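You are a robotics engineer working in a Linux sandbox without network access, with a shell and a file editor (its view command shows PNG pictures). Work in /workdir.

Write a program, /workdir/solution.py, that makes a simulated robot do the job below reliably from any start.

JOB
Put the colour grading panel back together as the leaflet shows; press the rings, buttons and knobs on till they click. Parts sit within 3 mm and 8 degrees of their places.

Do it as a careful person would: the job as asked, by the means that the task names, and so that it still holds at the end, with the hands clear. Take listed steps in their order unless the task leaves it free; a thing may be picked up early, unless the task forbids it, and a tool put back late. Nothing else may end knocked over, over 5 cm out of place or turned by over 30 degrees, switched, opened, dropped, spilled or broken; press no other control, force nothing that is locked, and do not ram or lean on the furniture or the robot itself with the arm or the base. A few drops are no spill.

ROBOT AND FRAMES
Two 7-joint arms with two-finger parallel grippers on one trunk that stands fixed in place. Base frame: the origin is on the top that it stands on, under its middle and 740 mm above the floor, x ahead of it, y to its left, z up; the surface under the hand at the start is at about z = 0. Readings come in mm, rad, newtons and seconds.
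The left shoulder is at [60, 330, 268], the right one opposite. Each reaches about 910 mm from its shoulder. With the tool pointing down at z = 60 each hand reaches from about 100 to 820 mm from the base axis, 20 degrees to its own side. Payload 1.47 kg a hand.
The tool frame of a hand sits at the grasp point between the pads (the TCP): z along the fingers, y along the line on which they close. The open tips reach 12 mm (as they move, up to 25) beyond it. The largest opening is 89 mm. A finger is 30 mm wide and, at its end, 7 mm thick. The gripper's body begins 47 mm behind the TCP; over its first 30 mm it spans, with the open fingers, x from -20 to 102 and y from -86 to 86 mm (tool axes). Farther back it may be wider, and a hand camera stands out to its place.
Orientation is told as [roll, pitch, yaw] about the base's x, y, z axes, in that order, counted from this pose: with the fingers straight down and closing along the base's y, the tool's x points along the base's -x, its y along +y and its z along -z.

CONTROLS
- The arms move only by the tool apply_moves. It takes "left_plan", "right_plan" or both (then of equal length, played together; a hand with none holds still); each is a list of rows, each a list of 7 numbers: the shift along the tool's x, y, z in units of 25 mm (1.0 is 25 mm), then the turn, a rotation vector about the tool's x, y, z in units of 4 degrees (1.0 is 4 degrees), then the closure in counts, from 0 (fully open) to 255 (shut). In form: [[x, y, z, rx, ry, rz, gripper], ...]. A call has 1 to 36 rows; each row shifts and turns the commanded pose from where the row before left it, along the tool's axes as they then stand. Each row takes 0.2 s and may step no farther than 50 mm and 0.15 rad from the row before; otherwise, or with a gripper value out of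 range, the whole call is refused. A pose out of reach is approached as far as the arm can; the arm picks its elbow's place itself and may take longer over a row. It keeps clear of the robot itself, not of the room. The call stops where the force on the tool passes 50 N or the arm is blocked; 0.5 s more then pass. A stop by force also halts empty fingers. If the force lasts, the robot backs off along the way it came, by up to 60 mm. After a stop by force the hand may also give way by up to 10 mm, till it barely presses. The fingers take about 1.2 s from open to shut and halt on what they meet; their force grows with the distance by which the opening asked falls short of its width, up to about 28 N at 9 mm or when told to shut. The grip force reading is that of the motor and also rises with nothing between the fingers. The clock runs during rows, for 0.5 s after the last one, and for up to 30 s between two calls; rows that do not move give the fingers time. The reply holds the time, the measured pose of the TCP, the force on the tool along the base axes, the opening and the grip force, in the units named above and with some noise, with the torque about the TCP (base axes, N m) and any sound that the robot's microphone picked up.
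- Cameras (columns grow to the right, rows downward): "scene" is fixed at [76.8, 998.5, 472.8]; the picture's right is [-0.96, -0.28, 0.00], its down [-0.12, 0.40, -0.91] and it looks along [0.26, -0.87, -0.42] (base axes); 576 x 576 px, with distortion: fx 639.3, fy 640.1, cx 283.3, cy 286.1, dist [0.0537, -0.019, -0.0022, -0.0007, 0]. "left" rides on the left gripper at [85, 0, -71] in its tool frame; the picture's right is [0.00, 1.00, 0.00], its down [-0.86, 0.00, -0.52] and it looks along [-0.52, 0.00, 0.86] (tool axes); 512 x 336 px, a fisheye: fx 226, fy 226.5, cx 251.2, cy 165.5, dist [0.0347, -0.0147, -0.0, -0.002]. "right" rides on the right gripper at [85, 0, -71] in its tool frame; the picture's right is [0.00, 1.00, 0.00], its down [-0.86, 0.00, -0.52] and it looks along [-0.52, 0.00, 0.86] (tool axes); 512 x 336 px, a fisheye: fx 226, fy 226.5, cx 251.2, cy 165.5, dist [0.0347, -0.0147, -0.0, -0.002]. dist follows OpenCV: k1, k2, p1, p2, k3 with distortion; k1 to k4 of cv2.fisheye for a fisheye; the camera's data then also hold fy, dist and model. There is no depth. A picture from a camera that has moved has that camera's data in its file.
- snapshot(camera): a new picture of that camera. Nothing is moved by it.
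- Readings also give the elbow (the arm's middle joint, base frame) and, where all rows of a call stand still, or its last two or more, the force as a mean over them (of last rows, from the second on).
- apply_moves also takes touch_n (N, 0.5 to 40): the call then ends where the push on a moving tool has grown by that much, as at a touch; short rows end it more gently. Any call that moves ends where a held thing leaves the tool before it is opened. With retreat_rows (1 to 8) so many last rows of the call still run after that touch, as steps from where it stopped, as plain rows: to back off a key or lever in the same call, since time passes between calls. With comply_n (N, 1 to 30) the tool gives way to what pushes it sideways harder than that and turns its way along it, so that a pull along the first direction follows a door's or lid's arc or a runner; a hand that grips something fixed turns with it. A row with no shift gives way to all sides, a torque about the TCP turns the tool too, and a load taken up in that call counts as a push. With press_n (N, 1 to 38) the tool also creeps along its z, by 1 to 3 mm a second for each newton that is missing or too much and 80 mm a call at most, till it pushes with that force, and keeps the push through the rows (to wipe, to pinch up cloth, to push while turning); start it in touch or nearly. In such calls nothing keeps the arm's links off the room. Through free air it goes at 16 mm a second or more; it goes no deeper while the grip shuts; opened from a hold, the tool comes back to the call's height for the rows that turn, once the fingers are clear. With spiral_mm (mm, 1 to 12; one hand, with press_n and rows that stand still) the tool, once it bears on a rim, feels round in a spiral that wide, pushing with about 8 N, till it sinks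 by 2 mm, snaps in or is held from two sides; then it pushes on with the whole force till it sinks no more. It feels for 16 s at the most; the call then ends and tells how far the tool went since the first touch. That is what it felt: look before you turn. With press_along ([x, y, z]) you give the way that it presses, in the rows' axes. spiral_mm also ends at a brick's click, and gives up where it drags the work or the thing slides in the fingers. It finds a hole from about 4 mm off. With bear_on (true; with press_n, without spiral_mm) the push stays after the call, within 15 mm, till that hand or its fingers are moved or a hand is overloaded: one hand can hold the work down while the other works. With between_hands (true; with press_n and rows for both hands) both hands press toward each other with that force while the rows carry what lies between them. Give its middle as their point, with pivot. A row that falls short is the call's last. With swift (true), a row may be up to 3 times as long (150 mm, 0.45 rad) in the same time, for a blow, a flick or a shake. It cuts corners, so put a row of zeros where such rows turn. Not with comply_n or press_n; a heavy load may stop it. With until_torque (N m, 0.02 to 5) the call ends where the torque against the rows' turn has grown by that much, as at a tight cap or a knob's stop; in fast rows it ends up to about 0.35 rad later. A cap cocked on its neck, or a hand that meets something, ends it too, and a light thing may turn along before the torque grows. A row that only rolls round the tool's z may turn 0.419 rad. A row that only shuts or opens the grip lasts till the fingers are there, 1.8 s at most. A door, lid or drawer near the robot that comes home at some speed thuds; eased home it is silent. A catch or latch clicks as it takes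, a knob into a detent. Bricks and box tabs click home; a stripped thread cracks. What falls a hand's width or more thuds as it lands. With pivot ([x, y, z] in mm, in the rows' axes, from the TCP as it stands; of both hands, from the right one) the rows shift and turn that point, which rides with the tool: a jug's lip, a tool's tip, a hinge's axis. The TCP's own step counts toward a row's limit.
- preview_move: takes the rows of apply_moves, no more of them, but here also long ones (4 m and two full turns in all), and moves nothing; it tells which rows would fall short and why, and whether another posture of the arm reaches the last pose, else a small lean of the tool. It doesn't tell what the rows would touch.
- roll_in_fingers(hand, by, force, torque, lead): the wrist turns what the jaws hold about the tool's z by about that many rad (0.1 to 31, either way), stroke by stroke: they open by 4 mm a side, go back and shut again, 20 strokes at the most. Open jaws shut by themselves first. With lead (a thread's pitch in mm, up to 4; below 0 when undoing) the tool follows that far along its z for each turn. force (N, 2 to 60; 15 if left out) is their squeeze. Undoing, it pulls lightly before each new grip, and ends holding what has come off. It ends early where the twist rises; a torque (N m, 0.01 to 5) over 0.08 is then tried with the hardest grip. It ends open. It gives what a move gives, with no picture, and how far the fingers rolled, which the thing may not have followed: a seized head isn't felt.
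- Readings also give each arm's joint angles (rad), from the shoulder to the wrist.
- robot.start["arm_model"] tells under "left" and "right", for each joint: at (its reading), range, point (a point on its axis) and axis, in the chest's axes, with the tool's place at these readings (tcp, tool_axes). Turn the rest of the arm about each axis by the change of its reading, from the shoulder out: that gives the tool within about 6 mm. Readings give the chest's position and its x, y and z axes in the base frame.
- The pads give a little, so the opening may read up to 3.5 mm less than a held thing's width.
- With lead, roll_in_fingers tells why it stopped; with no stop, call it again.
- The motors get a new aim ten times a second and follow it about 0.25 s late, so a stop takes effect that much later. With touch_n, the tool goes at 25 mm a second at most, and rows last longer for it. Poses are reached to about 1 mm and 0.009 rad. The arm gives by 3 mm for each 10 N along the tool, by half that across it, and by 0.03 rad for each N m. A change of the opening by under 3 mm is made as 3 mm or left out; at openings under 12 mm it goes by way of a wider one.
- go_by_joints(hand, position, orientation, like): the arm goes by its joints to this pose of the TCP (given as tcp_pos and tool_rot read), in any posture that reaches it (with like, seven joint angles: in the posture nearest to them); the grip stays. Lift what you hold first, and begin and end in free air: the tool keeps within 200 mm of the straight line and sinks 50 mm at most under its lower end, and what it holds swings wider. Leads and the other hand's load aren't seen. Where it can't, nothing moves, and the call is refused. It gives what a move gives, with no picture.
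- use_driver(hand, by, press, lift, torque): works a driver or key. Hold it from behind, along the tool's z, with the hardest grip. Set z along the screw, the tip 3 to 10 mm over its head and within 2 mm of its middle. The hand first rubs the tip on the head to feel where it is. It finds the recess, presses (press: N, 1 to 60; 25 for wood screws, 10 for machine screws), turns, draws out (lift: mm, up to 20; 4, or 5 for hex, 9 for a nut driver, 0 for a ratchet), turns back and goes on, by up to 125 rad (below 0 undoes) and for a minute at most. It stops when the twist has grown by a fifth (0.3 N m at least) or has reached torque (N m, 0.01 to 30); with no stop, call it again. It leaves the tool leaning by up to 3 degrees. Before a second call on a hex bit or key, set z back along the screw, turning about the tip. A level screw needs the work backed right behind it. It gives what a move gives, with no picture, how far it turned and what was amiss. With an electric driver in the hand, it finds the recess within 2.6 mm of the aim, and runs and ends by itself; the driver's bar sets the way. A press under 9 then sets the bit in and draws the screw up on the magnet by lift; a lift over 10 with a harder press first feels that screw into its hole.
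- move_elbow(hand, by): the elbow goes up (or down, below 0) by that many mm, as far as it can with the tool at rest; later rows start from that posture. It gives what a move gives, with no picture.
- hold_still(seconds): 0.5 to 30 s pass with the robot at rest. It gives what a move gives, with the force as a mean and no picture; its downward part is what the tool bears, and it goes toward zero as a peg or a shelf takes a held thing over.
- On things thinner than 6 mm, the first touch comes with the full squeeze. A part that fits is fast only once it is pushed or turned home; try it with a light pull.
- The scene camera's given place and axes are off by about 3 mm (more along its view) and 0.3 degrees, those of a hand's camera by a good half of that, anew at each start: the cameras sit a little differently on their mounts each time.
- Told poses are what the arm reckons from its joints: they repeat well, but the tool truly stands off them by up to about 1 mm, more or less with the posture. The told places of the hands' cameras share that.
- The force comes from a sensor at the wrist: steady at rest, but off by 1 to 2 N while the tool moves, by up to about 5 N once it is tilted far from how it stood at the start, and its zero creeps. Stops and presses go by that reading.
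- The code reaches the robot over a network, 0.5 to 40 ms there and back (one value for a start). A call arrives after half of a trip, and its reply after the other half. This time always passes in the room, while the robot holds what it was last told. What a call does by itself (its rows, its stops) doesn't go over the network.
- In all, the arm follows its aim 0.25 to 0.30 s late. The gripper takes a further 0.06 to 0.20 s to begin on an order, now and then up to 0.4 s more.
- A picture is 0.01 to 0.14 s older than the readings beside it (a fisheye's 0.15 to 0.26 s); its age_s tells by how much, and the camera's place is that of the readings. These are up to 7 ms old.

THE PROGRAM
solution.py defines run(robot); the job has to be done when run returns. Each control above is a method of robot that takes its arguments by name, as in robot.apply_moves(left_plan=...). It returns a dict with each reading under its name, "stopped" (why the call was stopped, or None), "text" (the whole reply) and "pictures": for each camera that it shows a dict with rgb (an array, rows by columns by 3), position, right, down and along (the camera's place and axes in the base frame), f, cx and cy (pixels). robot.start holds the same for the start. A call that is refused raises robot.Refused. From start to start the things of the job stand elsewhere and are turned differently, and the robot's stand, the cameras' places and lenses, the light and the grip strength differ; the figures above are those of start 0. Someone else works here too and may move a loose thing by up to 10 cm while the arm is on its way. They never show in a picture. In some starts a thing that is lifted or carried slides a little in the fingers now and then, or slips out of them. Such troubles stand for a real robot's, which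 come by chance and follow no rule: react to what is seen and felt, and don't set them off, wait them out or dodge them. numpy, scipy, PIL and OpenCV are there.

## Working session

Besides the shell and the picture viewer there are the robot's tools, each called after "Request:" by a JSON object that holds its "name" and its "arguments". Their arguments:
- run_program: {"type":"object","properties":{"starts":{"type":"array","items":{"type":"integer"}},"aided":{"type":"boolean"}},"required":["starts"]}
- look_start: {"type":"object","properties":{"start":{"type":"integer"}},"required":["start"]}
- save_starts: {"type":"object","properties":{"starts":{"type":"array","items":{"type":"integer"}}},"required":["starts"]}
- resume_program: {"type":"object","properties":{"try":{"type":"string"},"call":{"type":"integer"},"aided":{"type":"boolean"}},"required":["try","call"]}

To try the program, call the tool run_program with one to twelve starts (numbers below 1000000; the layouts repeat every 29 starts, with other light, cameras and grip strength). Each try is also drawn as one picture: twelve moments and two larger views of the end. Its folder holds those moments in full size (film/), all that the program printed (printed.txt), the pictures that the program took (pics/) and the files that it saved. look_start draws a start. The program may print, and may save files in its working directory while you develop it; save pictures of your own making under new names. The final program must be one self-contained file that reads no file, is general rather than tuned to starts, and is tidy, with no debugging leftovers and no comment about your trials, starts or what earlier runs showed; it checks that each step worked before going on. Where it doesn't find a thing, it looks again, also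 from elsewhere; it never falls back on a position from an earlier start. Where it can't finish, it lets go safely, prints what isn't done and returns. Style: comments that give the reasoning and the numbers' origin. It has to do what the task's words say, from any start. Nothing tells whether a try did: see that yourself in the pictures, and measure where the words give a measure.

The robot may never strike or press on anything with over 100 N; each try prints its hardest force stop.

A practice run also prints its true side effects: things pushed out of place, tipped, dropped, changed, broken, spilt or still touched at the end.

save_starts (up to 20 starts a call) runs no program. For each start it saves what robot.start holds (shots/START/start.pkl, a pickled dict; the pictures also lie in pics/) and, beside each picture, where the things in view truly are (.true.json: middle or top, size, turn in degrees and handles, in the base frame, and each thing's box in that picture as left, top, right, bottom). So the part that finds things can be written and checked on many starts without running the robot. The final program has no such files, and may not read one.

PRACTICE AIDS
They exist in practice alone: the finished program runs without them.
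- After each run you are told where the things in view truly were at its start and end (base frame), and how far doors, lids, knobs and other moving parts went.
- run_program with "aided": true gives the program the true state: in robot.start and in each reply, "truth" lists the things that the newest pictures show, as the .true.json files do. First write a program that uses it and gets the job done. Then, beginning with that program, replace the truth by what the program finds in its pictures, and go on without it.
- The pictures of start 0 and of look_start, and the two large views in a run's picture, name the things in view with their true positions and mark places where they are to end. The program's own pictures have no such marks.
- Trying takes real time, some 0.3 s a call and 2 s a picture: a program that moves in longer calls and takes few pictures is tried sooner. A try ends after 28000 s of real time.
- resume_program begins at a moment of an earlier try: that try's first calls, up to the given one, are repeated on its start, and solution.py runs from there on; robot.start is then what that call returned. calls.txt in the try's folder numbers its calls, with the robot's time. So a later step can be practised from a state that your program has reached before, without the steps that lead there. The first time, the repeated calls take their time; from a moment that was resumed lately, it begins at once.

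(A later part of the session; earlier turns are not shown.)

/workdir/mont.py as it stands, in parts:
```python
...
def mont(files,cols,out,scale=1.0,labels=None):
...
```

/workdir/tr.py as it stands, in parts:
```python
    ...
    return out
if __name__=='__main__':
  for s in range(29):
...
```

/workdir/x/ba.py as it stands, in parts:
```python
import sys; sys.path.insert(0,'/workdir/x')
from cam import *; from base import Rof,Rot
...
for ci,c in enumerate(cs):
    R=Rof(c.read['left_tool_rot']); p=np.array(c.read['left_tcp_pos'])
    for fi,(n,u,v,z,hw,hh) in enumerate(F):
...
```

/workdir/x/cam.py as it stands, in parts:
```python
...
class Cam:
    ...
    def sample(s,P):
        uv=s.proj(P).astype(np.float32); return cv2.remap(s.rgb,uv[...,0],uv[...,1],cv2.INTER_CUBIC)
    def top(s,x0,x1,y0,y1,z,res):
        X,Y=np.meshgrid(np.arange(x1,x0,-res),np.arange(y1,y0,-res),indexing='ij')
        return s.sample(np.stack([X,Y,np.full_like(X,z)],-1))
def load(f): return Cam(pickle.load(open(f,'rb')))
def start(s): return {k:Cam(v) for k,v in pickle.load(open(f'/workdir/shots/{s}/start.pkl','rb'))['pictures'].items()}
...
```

View /workdir/runs/006_start0/film.png

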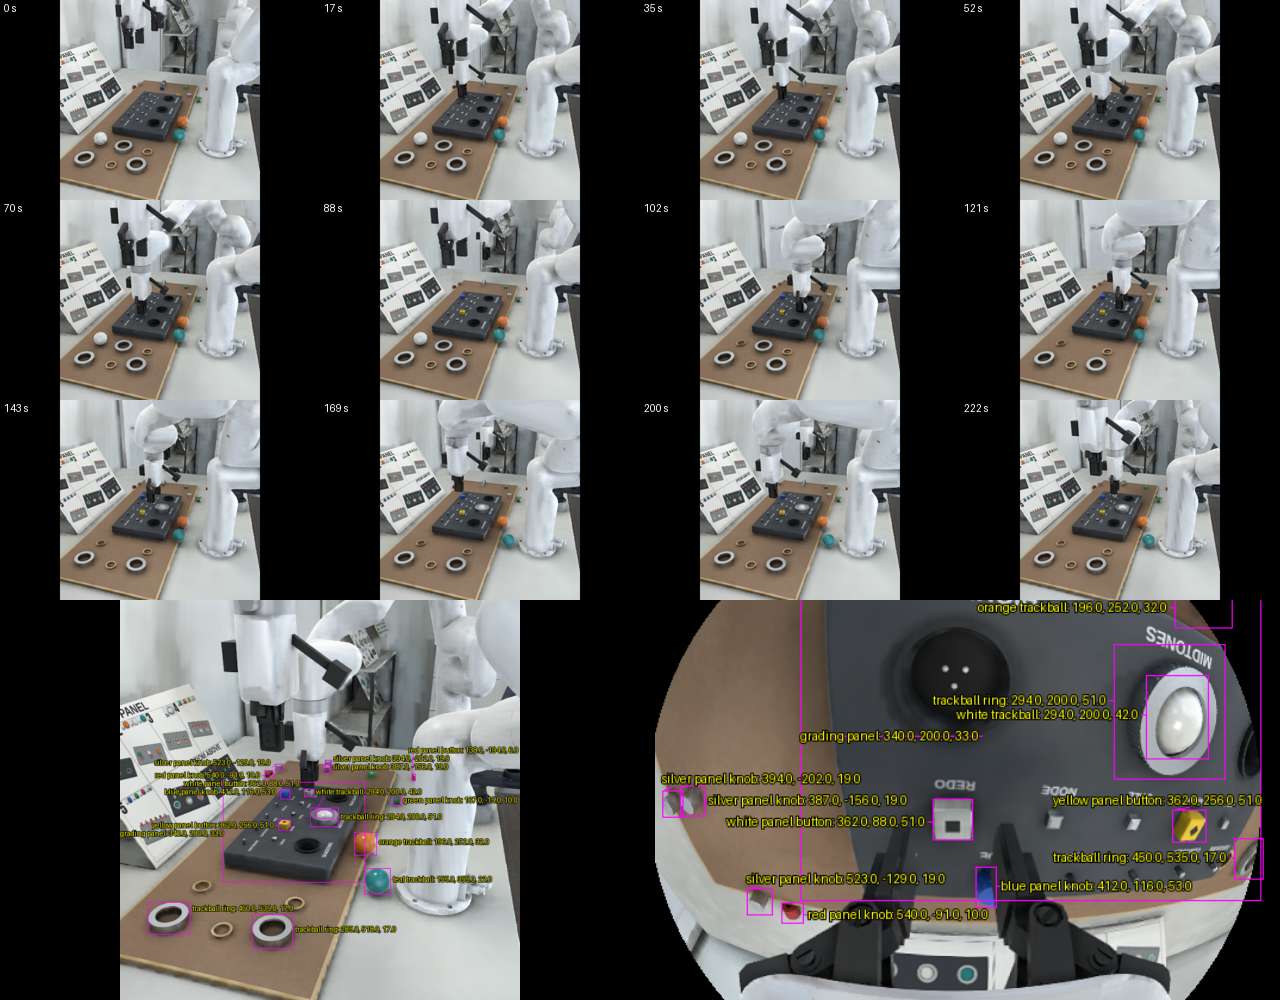

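```bash
cd /workdir; cat > x/geo.py <<'E'
import sys; sys.path.insert(0,'/workdir/x'); sys.path.insert(0,'/workdir')
from cam import *; from mont import *
def plane(c,o,a,b,A,Bv,res):
    U,V=np.meshgrid(np.arange(A[0],A[1],res),np.arange(Bv[1],Bv[0],-res))
    im=c.sample(np.array(o)+U[...,None]*np.array(a)+V[...,None]*np.array(b))[...,::-1].copy()
    st=20 if res<0.7 else 50
    for u in range(int(np.ceil(A[0]/st))*st,A[1],st):
        x=int((u-A[0])/res); cv2.line(im,(x,0),(x,8),(0,255,255),1); cv2.putText(im,str(u),(x-10,20),0,0.33,(0,0,255),1)
        for v in range(int(np.ceil(Bv[0]/st))*st,Bv[1],st): cv2.circle(im,(x,int((Bv[1]-v)/res)),1,(0,0,255),-1)
    for v in range(int(np.ceil(Bv[0]/st))*st,Bv[1],st): cv2.putText(im,str(v),(0,int((Bv[1]-v)/res)+3),0,0.33,(0,0,255),1)
    return im
if __name__=='__main__':
    s=pickle.load(open('shots/5/start.pkl','rb')); c=start(5)['scene']; print(c.pos,s['right_tcp_pos'],s['right_tool_rot'])
    ims=[plane(c,s['right_tcp_pos'],[1,0,0],[0,0,1],(-130,100),(-40,190),0.4)]
    s=pickle.load(open('shots/0/start.pkl','rb')); c=start(0)['scene']
    ims.append(plane(c,s['left_tcp_pos'],[1,0,0],[0,0,1],(-130,100),(-40,190),0.4))
    for k in (4,1,13,12):
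        c=start(k)['scene']; print(k,c.pos.round())
    ims.append(plane(start(4)['scene'],[0,0,0],[1,0,0],[0,0,1],(-400,200),(-30,570),1.05))
    ims.append(plane(start(13)['scene'],[0,0,0],[1,0,0],[0,0,1],(-400,200),(-30,570),1.05))
    ims.append(plane(start(12)['scene'],[0,0,0],[0,-1,0],[1,0,0],(-550,400),(-100,800),1.65))
    ims.append(plane(start(0)['scene'],[0,390,0],[1,0,0],[0,0,1],(400,900),(-30,470),0.9))
    mont(ims,3,'v/a.png')
E
python3 x/geo.py
```

```text
[    7.2 -1128.4   356.6] [236.4, -690.0, 282.6] [0.0, -0.002, 0.0]
4 [-248. -416.  788.]
1 [  43.   56. 1092.]
13 [  -8. -512.  864.]
12 [ -52.   57. 1070.]
```

View /workdir/v/a.png

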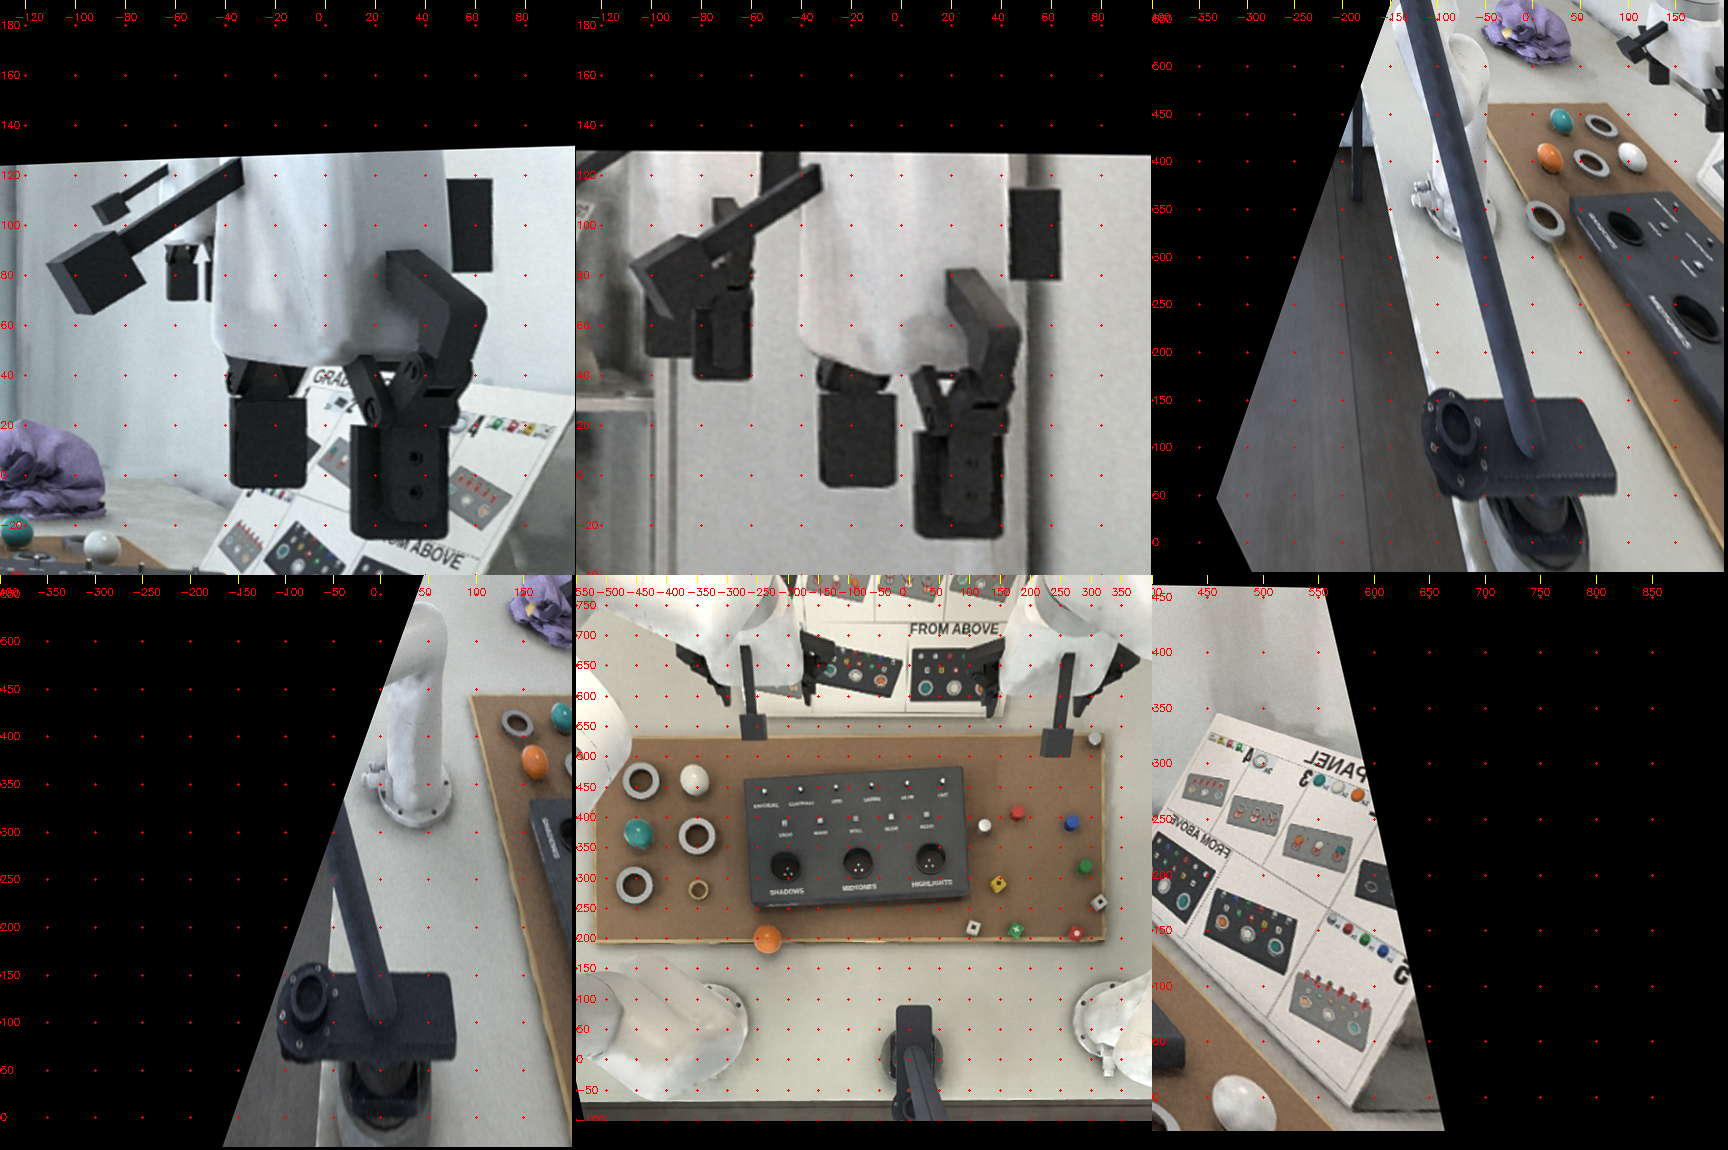

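```bash
cd /workdir; mkdir -p src; cat > x/col.py <<'E'
import numpy as np, cv2, time, pickle
from scipy.spatial.transform import Rotation
DOWN=np.diag([-1.,1,-1])
def turn(v): return Rotation.from_rotvec(v).as_matrix()
def axes(yaw,lean=(0,0)): return turn([lean[0],lean[1],0])@turn([0,0,yaw])@DOWN
def wrap(a): return (a+np.pi)%(2*np.pi)-np.pi
def split(R):
    ax=np.cross([0,0,-1],R[:,2]); s=np.linalg.norm(ax); lean=ax/max(s,1e-9)*np.arctan2(s,-R[2,2])
    Q=turn(-lean)@R@DOWN
    return np.arctan2(Q[1,0],Q[0,0]),lean[:2]
class Arm:
    def __init__(s,robot,name,log):
        s.robot=robot; s.name=name; s.side=1 if name=='left' else -1; s.base=np.array([60.,330*s.side]); s.g=0; s.log=log
        s.read(robot.start); s.aim=(s.pos,s.R)
    def read(s,r):
        s.r=r; s.pos=np.array(r[s.name+'_tcp_pos']); s.R=Rotation.from_euler('xyz',r[s.name+'_tool_rot']).as_matrix()@DOWN; s.q=r[s.name+'_joint angles']
    def out(s,p): d=p[:2]-s.base; return np.arctan2(d[1],d[0])+np.pi
    def path(s,p1,R1):
        p0,Ra=s.aim; y0,l0=split(Ra); y1,l1=split(R1); p1=np.array(p1,float)
        g=s.out(p0)+s.side*s.q[6]; y0=g+wrap(y0-g); y1=s.out(p1)+wrap(y1-s.out(p1))
        n=int(max(1,np.ceil(np.linalg.norm(p1-p0)/40),np.ceil((abs(y1-y0)+np.linalg.norm(l1-l0))/0.14)))
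        r0,r1=np.linalg.norm(p0[:2]-s.base),np.linalg.norm(p1[:2]-s.base)
        out=[]
        for t in np.arange(1,n+1)/n:
            p=p0+(p1-p0)*t; d=p[:2]-s.base; r=np.linalg.norm(d); p[:2]=s.base+d/r*max(r,min(230,r0+(r1-r0)*t))
            out.append((p,axes(y0+(y1-y0)*t,l0+(l1-l0)*t)))
        return out
    def rows(s,poses):
        p,R=s.aim; out=[]
        for p1,R1 in poses:
            rv=Rotation.from_matrix(R.T@R1).as_rotvec(); n=int(max(1,np.ceil(np.linalg.norm(p1-p)/49),np.ceil(np.linalg.norm(rv)/0.149)))
            for i in range(n): out.append([float(v) for v in np.r_[(R@turn(rv*i/n)).T@(p1-p)/25/n,np.degrees(rv)/4/n]]+[s.g])
            p,R=p1,R1
        return out
    def go(s,p,R):
        poses=s.path(p,R); rows=s.rows(poses)+[[0]*6+[s.g]]
        for i in range(0,len(rows),36):
            r=s.robot.apply_moves(**{s.name+'_plan':rows[i:i+36]}); s.read(r)
            if r['stopped']: break
        e=np.linalg.norm(s.pos-poses[-1][0])
        if e>3 or r['stopped']: print('MISS',s.name,np.round(p),s.pos,r['stopped'],[l for l in r['text'].split('\n') if 'short' in l]); s.aim=(s.pos,s.R)
        else: s.aim=poses[-1]
    def snap(s,tag):
        r=s.robot.snapshot(camera=s.name); d=dict(r['pictures'][s.name]); d['rgb']=np.array(d['rgb']); d['hand']=s.name; d['tcp']=s.pos; d['R']=s.R; d['tag']=tag; d['truth']=r.get('truth'); d['q']=s.q; d['width']=s.r[s.name+'_grip_width']
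        s.log.append(d)
def run(robot):
    t0=time.time(); log=[]; L=Arm(robot,'left',log); Rr=Arm(robot,'right',log)
    T=robot.start['truth']; pan=[t for t in T if 'grading' in t['name']][0]; pc=np.array(pan['centre'])
    for a in (L,Rr): a.go([260,520*a.side,260],axes(a.out(np.array([260,520*a.side]))+0.0))
    for a,ys in ((L,[(235,480),(455,480),(455,240),(235,240)]),(Rr,[(235,-480),(455,-480),(455,-240),(455,0),(235,0),(235,-240)])):
        for x,y in ys: a.go([x,y,200],axes(np.pi)); a.snap('survey')
        for rel in (-1.2,1.2):
            yaw=a.out(pc)+rel; R=axes(yaw); a.go(np.r_[pc[:2]-R[:2,0]*40,130],R); a.snap('panel')
        a.g=0
        names=('track',) if a is L else ('knob','button')
        todo=[t for t in T if any(n in t['name'] for n in names)]
        if a is L: todo=[t for t in todo if t['name'][0]=='w' or t['centre'][0]<230 or t is todo[-1]]
        else: todo=[t for t in todo if t['tilt'] or t['name'][0] in 'ws' or t['centre'][2]<12]
        for t in todo:
            c=np.array(t['centre']); r=np.linalg.norm(c[:2]-a.base); yaw=a.out(c)
            if c[0]>450: yaw=-np.pi*0.45*-a.side
            R=axes(yaw)
            if r<200: offs=(200-r-70,200-r) if r>130 else (0,60)
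            else: offs=(-65,10)
            for o in offs:
                p=c[:2]+R[:2,0]*o; d=p-a.base; p=a.base+d/np.linalg.norm(d)*max(np.linalg.norm(d),150)
                a.go(np.r_[p,85],R); a.snap(t)
        a.go(np.r_[a.pos[:2],200],a.R)
        if a is L: a.go([260,520*a.side,260],axes(a.out(np.array([260,520*a.side]))+0.0))
    pickle.dump(log,open('log.pkl','wb')); print('done',len(log),time.time()-t0)
E
cp x/col.py solution.py
```

```text
(no output)
```

Request:
{"name": "run_program", "arguments": {"starts": [7,8,15,26], "aided": true}}

```text
start 7: the program ran to its end; ended at 87 s after 69 calls; force stops 0; side effects: none; picture: runs/007_start7/film.png
truly, at the start (base frame, mm): grading panel middle [340.0, 50.0, 33.0], turned -90.0 degrees; teal trackball middle [192.0, 191.0, 32.0], turned -79.0 degrees; white trackball middle [445.0, 295.0, 33.0], turned -90.0 degrees; orange trackball middle [275.0, 295.0, 33.0], turned -90.0 degrees; trackball ring middle [311.0, 381.0, 17.0], turned -84.0 degrees; trackball ring middle [360.0, 295.0, 17.0], turned -90.0 degrees; trackball ring middle [450.0, 385.0, 17.0], turned -90.0 degrees; silver panel knob middle [542.0, -254.0, 13.0], turned 170.0 degrees; silver panel knob middle [360.0, -187.0, 19.0], turned -136.0 degrees; red panel knob middle [489.0, -395.0, 10.0], turned -177.0 degrees; green panel knob middle [256.0, -266.0, 19.0], turned -124.0 degrees; blue panel knob middle [399.0, -397.0, 10.0], turned -179.0 degrees; silver panel knob middle [407.0, -202.0, 19.0], turned -46.0 degrees; white panel button middle [298.0, -151.0, 16.0], turned -143.0 degrees; yellow panel button middle [201.0, -266.0, 16.0], turned 88.0 degrees; red panel button middle [286.0, -362.0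, 16.0], turned 50.0 degrees
truly, at the end (base frame, mm): grading panel middle [340.0, 50.0, 33.0], turned -90.0 degrees; teal trackball middle [192.0, 191.0, 32.0], turned -79.0 degrees; white trackball middle [445.0, 295.0, 33.0], turned -90.0 degrees; orange trackball middle [275.0, 295.0, 33.0], turned -90.0 degrees; trackball ring middle [311.0, 381.0, 17.0], turned -84.0 degrees; trackball ring middle [360.0, 295.0, 17.0], turned -90.0 degrees; trackball ring middle [450.0, 385.0, 17.0], turned -90.0 degrees; silver panel knob middle [542.0, -254.0, 13.0], turned 170.0 degrees; silver panel knob middle [360.0, -187.0, 19.0], turned -136.0 degrees; red panel knob middle [489.0, -395.0, 10.0], turned -177.0 degrees; green panel knob middle [256.0, -266.0, 19.0], turned -124.0 degrees; blue panel knob middle [399.0, -397.0, 10.0], turned -179.0 degrees; silver panel knob middle [407.0, -202.0, 19.0], turned -46.0 degrees; white panel button middle [298.0, -151.0, 16.0], turned -143.0 degrees; yellow panel button middle [201.0, -266.0, 16.0], turned 88.0 degrees; red panel button middle [286.0, -362.0, 16.0], turned 50.0 degrees
done 32 188.09707522392273

start 8: the program ran to its end; ended at 76 s after 61 calls; force stops 0; side effects: none; picture: runs/007_start8/film.png
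truly, at the start (base frame, mm): grading panel middle [340.0, 100.0, 33.0], turned -90.0 degrees; teal trackball middle [360.0, 435.0, 33.0], turned -90.0 degrees; white trackball middle [445.0, 345.0, 33.0], turned -90.0 degrees; orange trackball middle [275.0, 345.0, 33.0], turned -90.0 degrees; trackball ring middle [270.0, 435.0, 17.0], turned -90.0 degrees; trackball ring middle [360.0, 345.0, 17.0], turned -90.0 degrees; trackball ring middle [450.0, 435.0, 17.0], turned -90.0 degrees; silver panel knob middle [424.0, -131.0, 19.0], turned 55.0 degrees; silver panel knob middle [350.0, -150.0, 19.0], turned -155.0 degrees; red panel knob middle [365.0, -277.0, 19.0], turned 88.0 degrees; green panel knob middle [204.0, -282.0, 19.0], turned -130.0 degrees; blue panel knob middle [495.0, -241.0, 19.0], turned 175.0 degrees; silver panel knob middle [463.0, -317.0, 19.0], turned -36.0 degrees; white panel button middle [183.0, -209.0, 12.0], turned 60.0 degrees; yellow panel button middle [234.0, -196.0, 16.0], turned 23.0 degrees; red panel button middle [235.0, -344.0, 6.0], turned -88.0 degrees
truly, at the end (base frame, mm): grading panel middle [340.0, 100.0, 33.0], turned -90.0 degrees; teal trackball middle [360.0, 435.0, 33.0], turned -90.0 degrees; white trackball middle [445.0, 345.0, 33.0], turned -90.0 degrees; orange trackball middle [275.0, 345.0, 33.0], turned -90.0 degrees; trackball ring middle [270.0, 435.0, 17.0], turned -90.0 degrees; trackball ring middle [360.0, 345.0, 17.0], turned -90.0 degrees; trackball ring middle [450.0, 435.0, 17.0], turned -90.0 degrees; silver panel knob middle [424.0, -131.0, 19.0], turned 55.0 degrees; silver panel knob middle [350.0, -150.0, 19.0], turned -155.0 degrees; red panel knob middle [365.0, -277.0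, 19.0], turned 88.0 degrees; green panel knob middle [204.0, -282.0, 19.0], turned -130.0 degrees; blue panel knob middle [495.0, -241.0, 19.0], turned 175.0 degrees; silver panel knob middle [463.0, -317.0, 19.0], turned -36.0 degrees; white panel button middle [183.0, -209.0, 12.0], turned 60.0 degrees; yellow panel button middle [234.0, -196.0, 16.0], turned 23.0 degrees; red panel button middle [235.0, -344.0, 6.0], turned -88.0 degrees
done 28 175.11436581611633

start 15: the program ran to its end; ended at 84 s after 61 calls; force stops 0; side effects: none; picture: runs/007_start15/film.png
truly, at the start (base frame, mm): grading panel middle [340.0, 200.0, 33.0], turned -90.0 degrees; teal trackball middle [360.0, 535.0, 33.0], turned -90.0 degrees; white trackball middle [445.0, 445.0, 33.0], turned -90.0 degrees; orange trackball middle [275.0, 445.0, 33.0], turned -90.0 degrees; trackball ring middle [270.0, 535.0, 17.0], turned -90.0 degrees; trackball ring middle [360.0, 445.0, 17.0], turned -90.0 degrees; trackball ring middle [459.0, 549.0, 17.0], turned -42.0 degrees; silver panel knob middle [517.0, -120.0, 19.0], turned 16.0 degrees; silver panel knob middle [474.0, -176.0, 19.0], turned 174.0 degrees; red panel knob middle [505.0, -70.0, 19.0], turned -100.0 degrees; green panel knob middle [252.0, -83.0, 19.0], turned 117.0 degrees; blue panel knob middle [373.0, -178.0, 19.0], turned -102.0 degrees; silver panel knob middle [444.0, -129.0, 19.0], turned 49.0 degrees; white panel button middle [316.0, -239.0, 10.0], turned -154.0 degrees; yellow panel button middle [66.0, -149.0, 6.0], turned -89.0 degrees; red panel button middle [239.0, -121.0, 16.0], turned -86.0 degrees
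truly, at the end (base frame, mm): grading panel middle [340.0, 200.0, 33.0], turned -90.0 degrees; teal trackball middle [360.0, 535.0, 33.0], turned -90.0 degrees; white trackball middle [445.0, 445.0, 33.0], turned -90.0 degrees; orange trackball middle [275.0, 445.0, 33.0], turned -90.0 degrees; trackball ring middle [270.0, 535.0, 17.0], turned -90.0 degrees; trackball ring middle [360.0, 445.0, 17.0], turned -90.0 degrees; trackball ring middle [459.0, 549.0, 17.0], turned -42.0 degrees; silver panel knob middle [517.0, -120.0, 19.0], turned 16.0 degrees; silver panel knob middle [474.0, -176.0, 19.0], turned 174.0 degrees; red panel knob middle [505.0, -70.0, 19.0], turned -100.0 degrees; green panel knob middle [252.0, -83.0, 19.0], turned 117.0 degrees; blue panel knob middle [373.0, -178.0, 19.0], turned -102.0 degrees; silver panel knob middle [444.0, -129.0, 19.0], turned 49.0 degrees; white panel button middle [316.0, -239.0, 10.0], turned -154.0 degrees; yellow panel button middle [66.0, -149.0, 6.0], turned -89.0 degrees; red panel button middle [239.0, -121.0, 16.0], turned -86.0 degrees
MISS right [  65. -180.   85.] [ 163.6 -170.9   85.4] None ["right hand out of reach, approached as far as the arm can: row 7 (row 7: the arm would meet the robot's body; short by 29.0 mm and 0.105 rad)"]
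done 28 179.29466032981873

start 26: the program ran to its end; ended at 88 s after 73 calls; force stops 0; side effects: none; picture: runs/007_start26/film.png
truly, at the start (base frame, mm): grading panel middle [340.0, 0.0, 33.0], turned -90.0 degrees; teal trackball middle [360.0, 335.0, 33.0], turned -90.0 degrees; white trackball middle [445.0, 245.0, 33.0], turned -90.0 degrees; orange trackball middle [222.0, 216.0, 32.0], turned 157.0 degrees; trackball ring middle [270.0, 335.0, 17.0], turned -90.0 degrees; trackball ring middle [360.0, 245.0, 17.0], turned -90.0 degrees; trackball ring middle [450.0, 335.0, 17.0], turned -90.0 degrees; silver panel knob middle [545.0, -267.0, 10.0], turned -90.0 degrees; silver panel knob middle [345.0, -439.0, 10.0], turned 0.0 degrees; red panel knob middle [342.0, -247.0, 19.0], turned 75.0 degrees; green panel knob middle [160.0, -395.0, 9.0], turned 92.0 degrees; blue panel knob middle [494.0, -296.0, 19.0], turned 178.0 degrees; silver panel knob middle [424.0, -347.0, 19.0], turned -96.0 degrees; white panel button middle [199.0, -353.0, 16.0], turned -133.0 degrees; yellow panel button middle [156.0, -262.0, 6.0], turned -57.0 degrees; red panel button middle [301.0, -431.0, 10.0], turned 179.0 degrees
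truly, at the end (base frame, mm): grading panel middle [340.0, 0.0, 33.0], turned -90.0 degrees; teal trackball middle [360.0, 335.0, 33.0], turned -90.0 degrees; white trackball middle [445.0, 245.0, 33.0], turned -90.0 degrees; orange trackball middle [222.0, 216.0, 32.0], turned 157.0 degrees; trackball ring middle [270.0, 335.0, 17.0], turned -90.0 degrees; trackball ring middle [360.0, 245.0, 17.0], turned -90.0 degrees; trackball ring middle [450.0, 335.0, 17.0], turned -90.0 degrees; silver panel knob middle [545.0, -267.0, 10.0], turned -90.0 degrees; silver panel knob middle [345.0, -439.0, 10.0], turned 0.0 degrees; red panel knob middle [342.0, -247.0, 19.0], turned 75.0 degrees; green panel knob middle [160.0, -395.0, 9.0], turned 92.0 degrees; blue panel knob middle [494.0, -296.0, 19.0], turned 178.0 degrees; silver panel knob middle [424.0, -347.0, 19.0], turned -96.0 degrees; white panel button middle [199.0, -353.0, 16.0], turned -133.0 degrees; yellow panel button middle [156.0, -262.0, 6.0], turned -57.0 degrees; red panel button middle [301.0, -431.0, 10.0], turned 179.0 degrees
done 34 188.30514693260193
```

```bash
cd /workdir; python3 -c "
import sys; sys.path.insert(0,'x')
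from cam import *; from mont import *
log=pickle.load(open('runs/007_start26/log.pkl','rb'))
mont([d['rgb'][...,::-1] for d in log if d['tag'] in ('survey',)][1:],3,'v/a.png',1.2)
ims=[];lab=[]
for s in (7,8,15,26):
  for d in pickle.load(open(f'runs/007_start{s}/log.pkl','rb')):
    t=d['tag']
    if isinstance(t,dict) and 'track' not in t['name']:
        c=Cam(d); x,y,z=t['centre']; ims.append(c.top(x-28,x+28,y-28,y+28,z,0.4)[...,::-1]); lab.append(f\"{s} {t['tilt']}\")
mont(ims,12,'v/b.png',1,lab)
"
```

```text
(no output)
```

View /workdir/v/a.png

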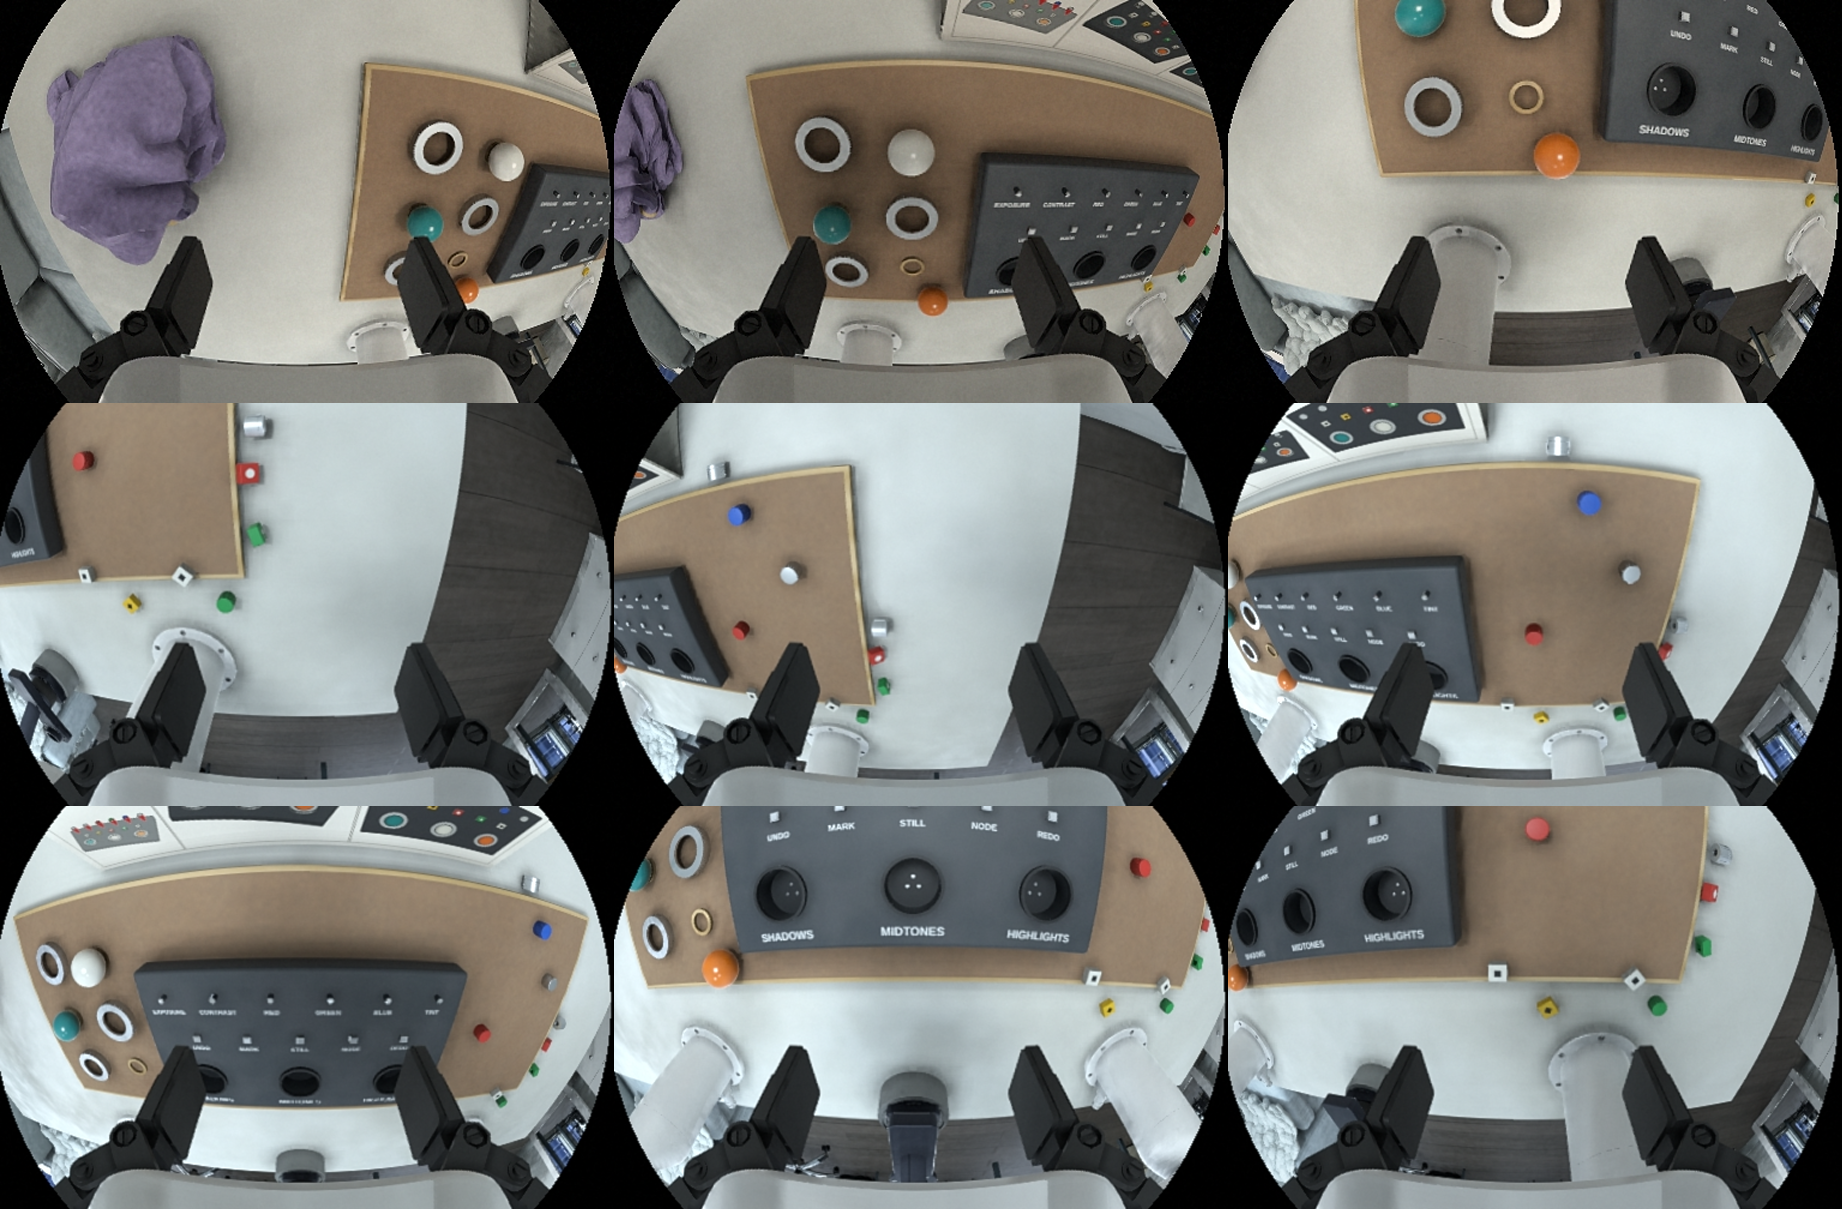

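View /workdir/v/b.png

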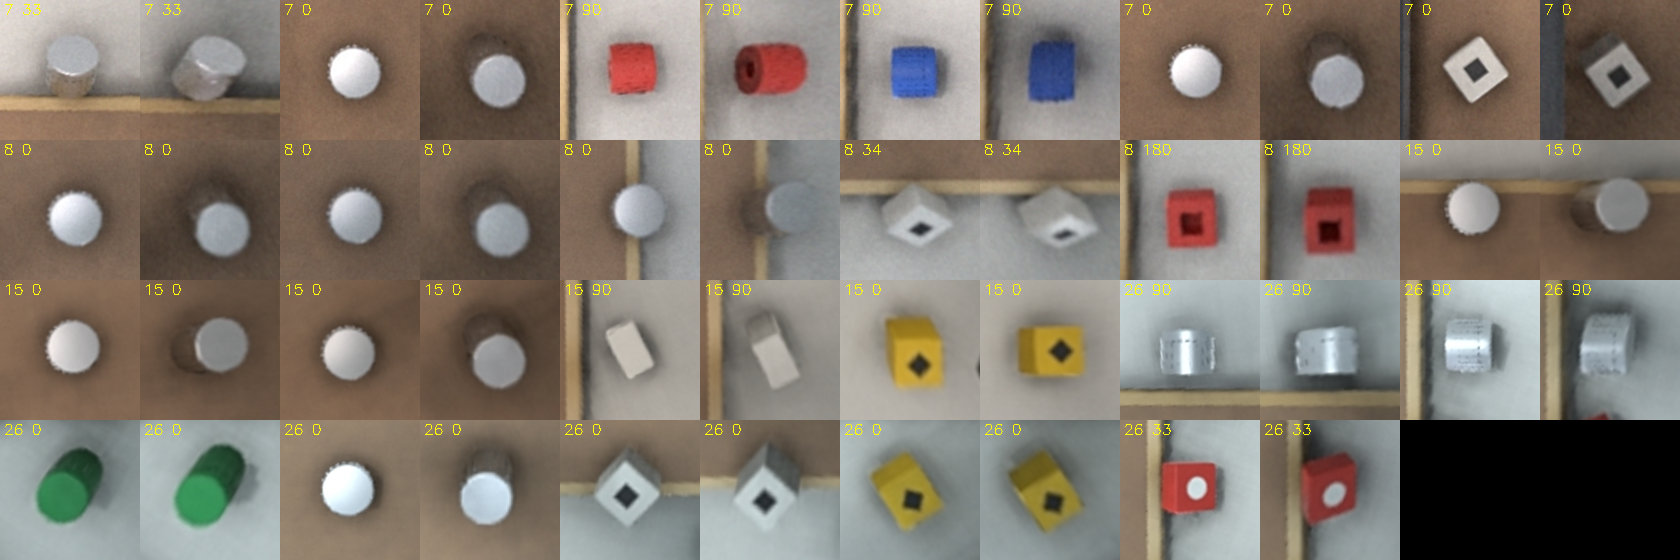

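```bash
cd /workdir; python3 - <<'E'
s=open('x/col.py').read()
s=s.replace("""            for o in offs:
                p=c[:2]+R[:2,0]*o;""","""            views=[(R,o) for o in offs]
            if r>=200 and (t['tilt'] or (t['centre'][2]<12)): views.append((axes(a.out(c)+(1.4 if c[0]<=450 else 1.9*-a.side)),10))
            if r>=200 and not t['tilt'] and t['centre'][2]>12 and 190+15<c[0]<515 and a is Rr and np.random.rand()<0.6: continue
            for R,o in views:
                p=c[:2]+R[:2,0]*o;""").replace("max(np.linalg.norm(d),150)","max(np.linalg.norm(d),175)")
open('x/col.py','w').write(s)
E
cp x/col.py solution.py
```

```text
(no output)
```

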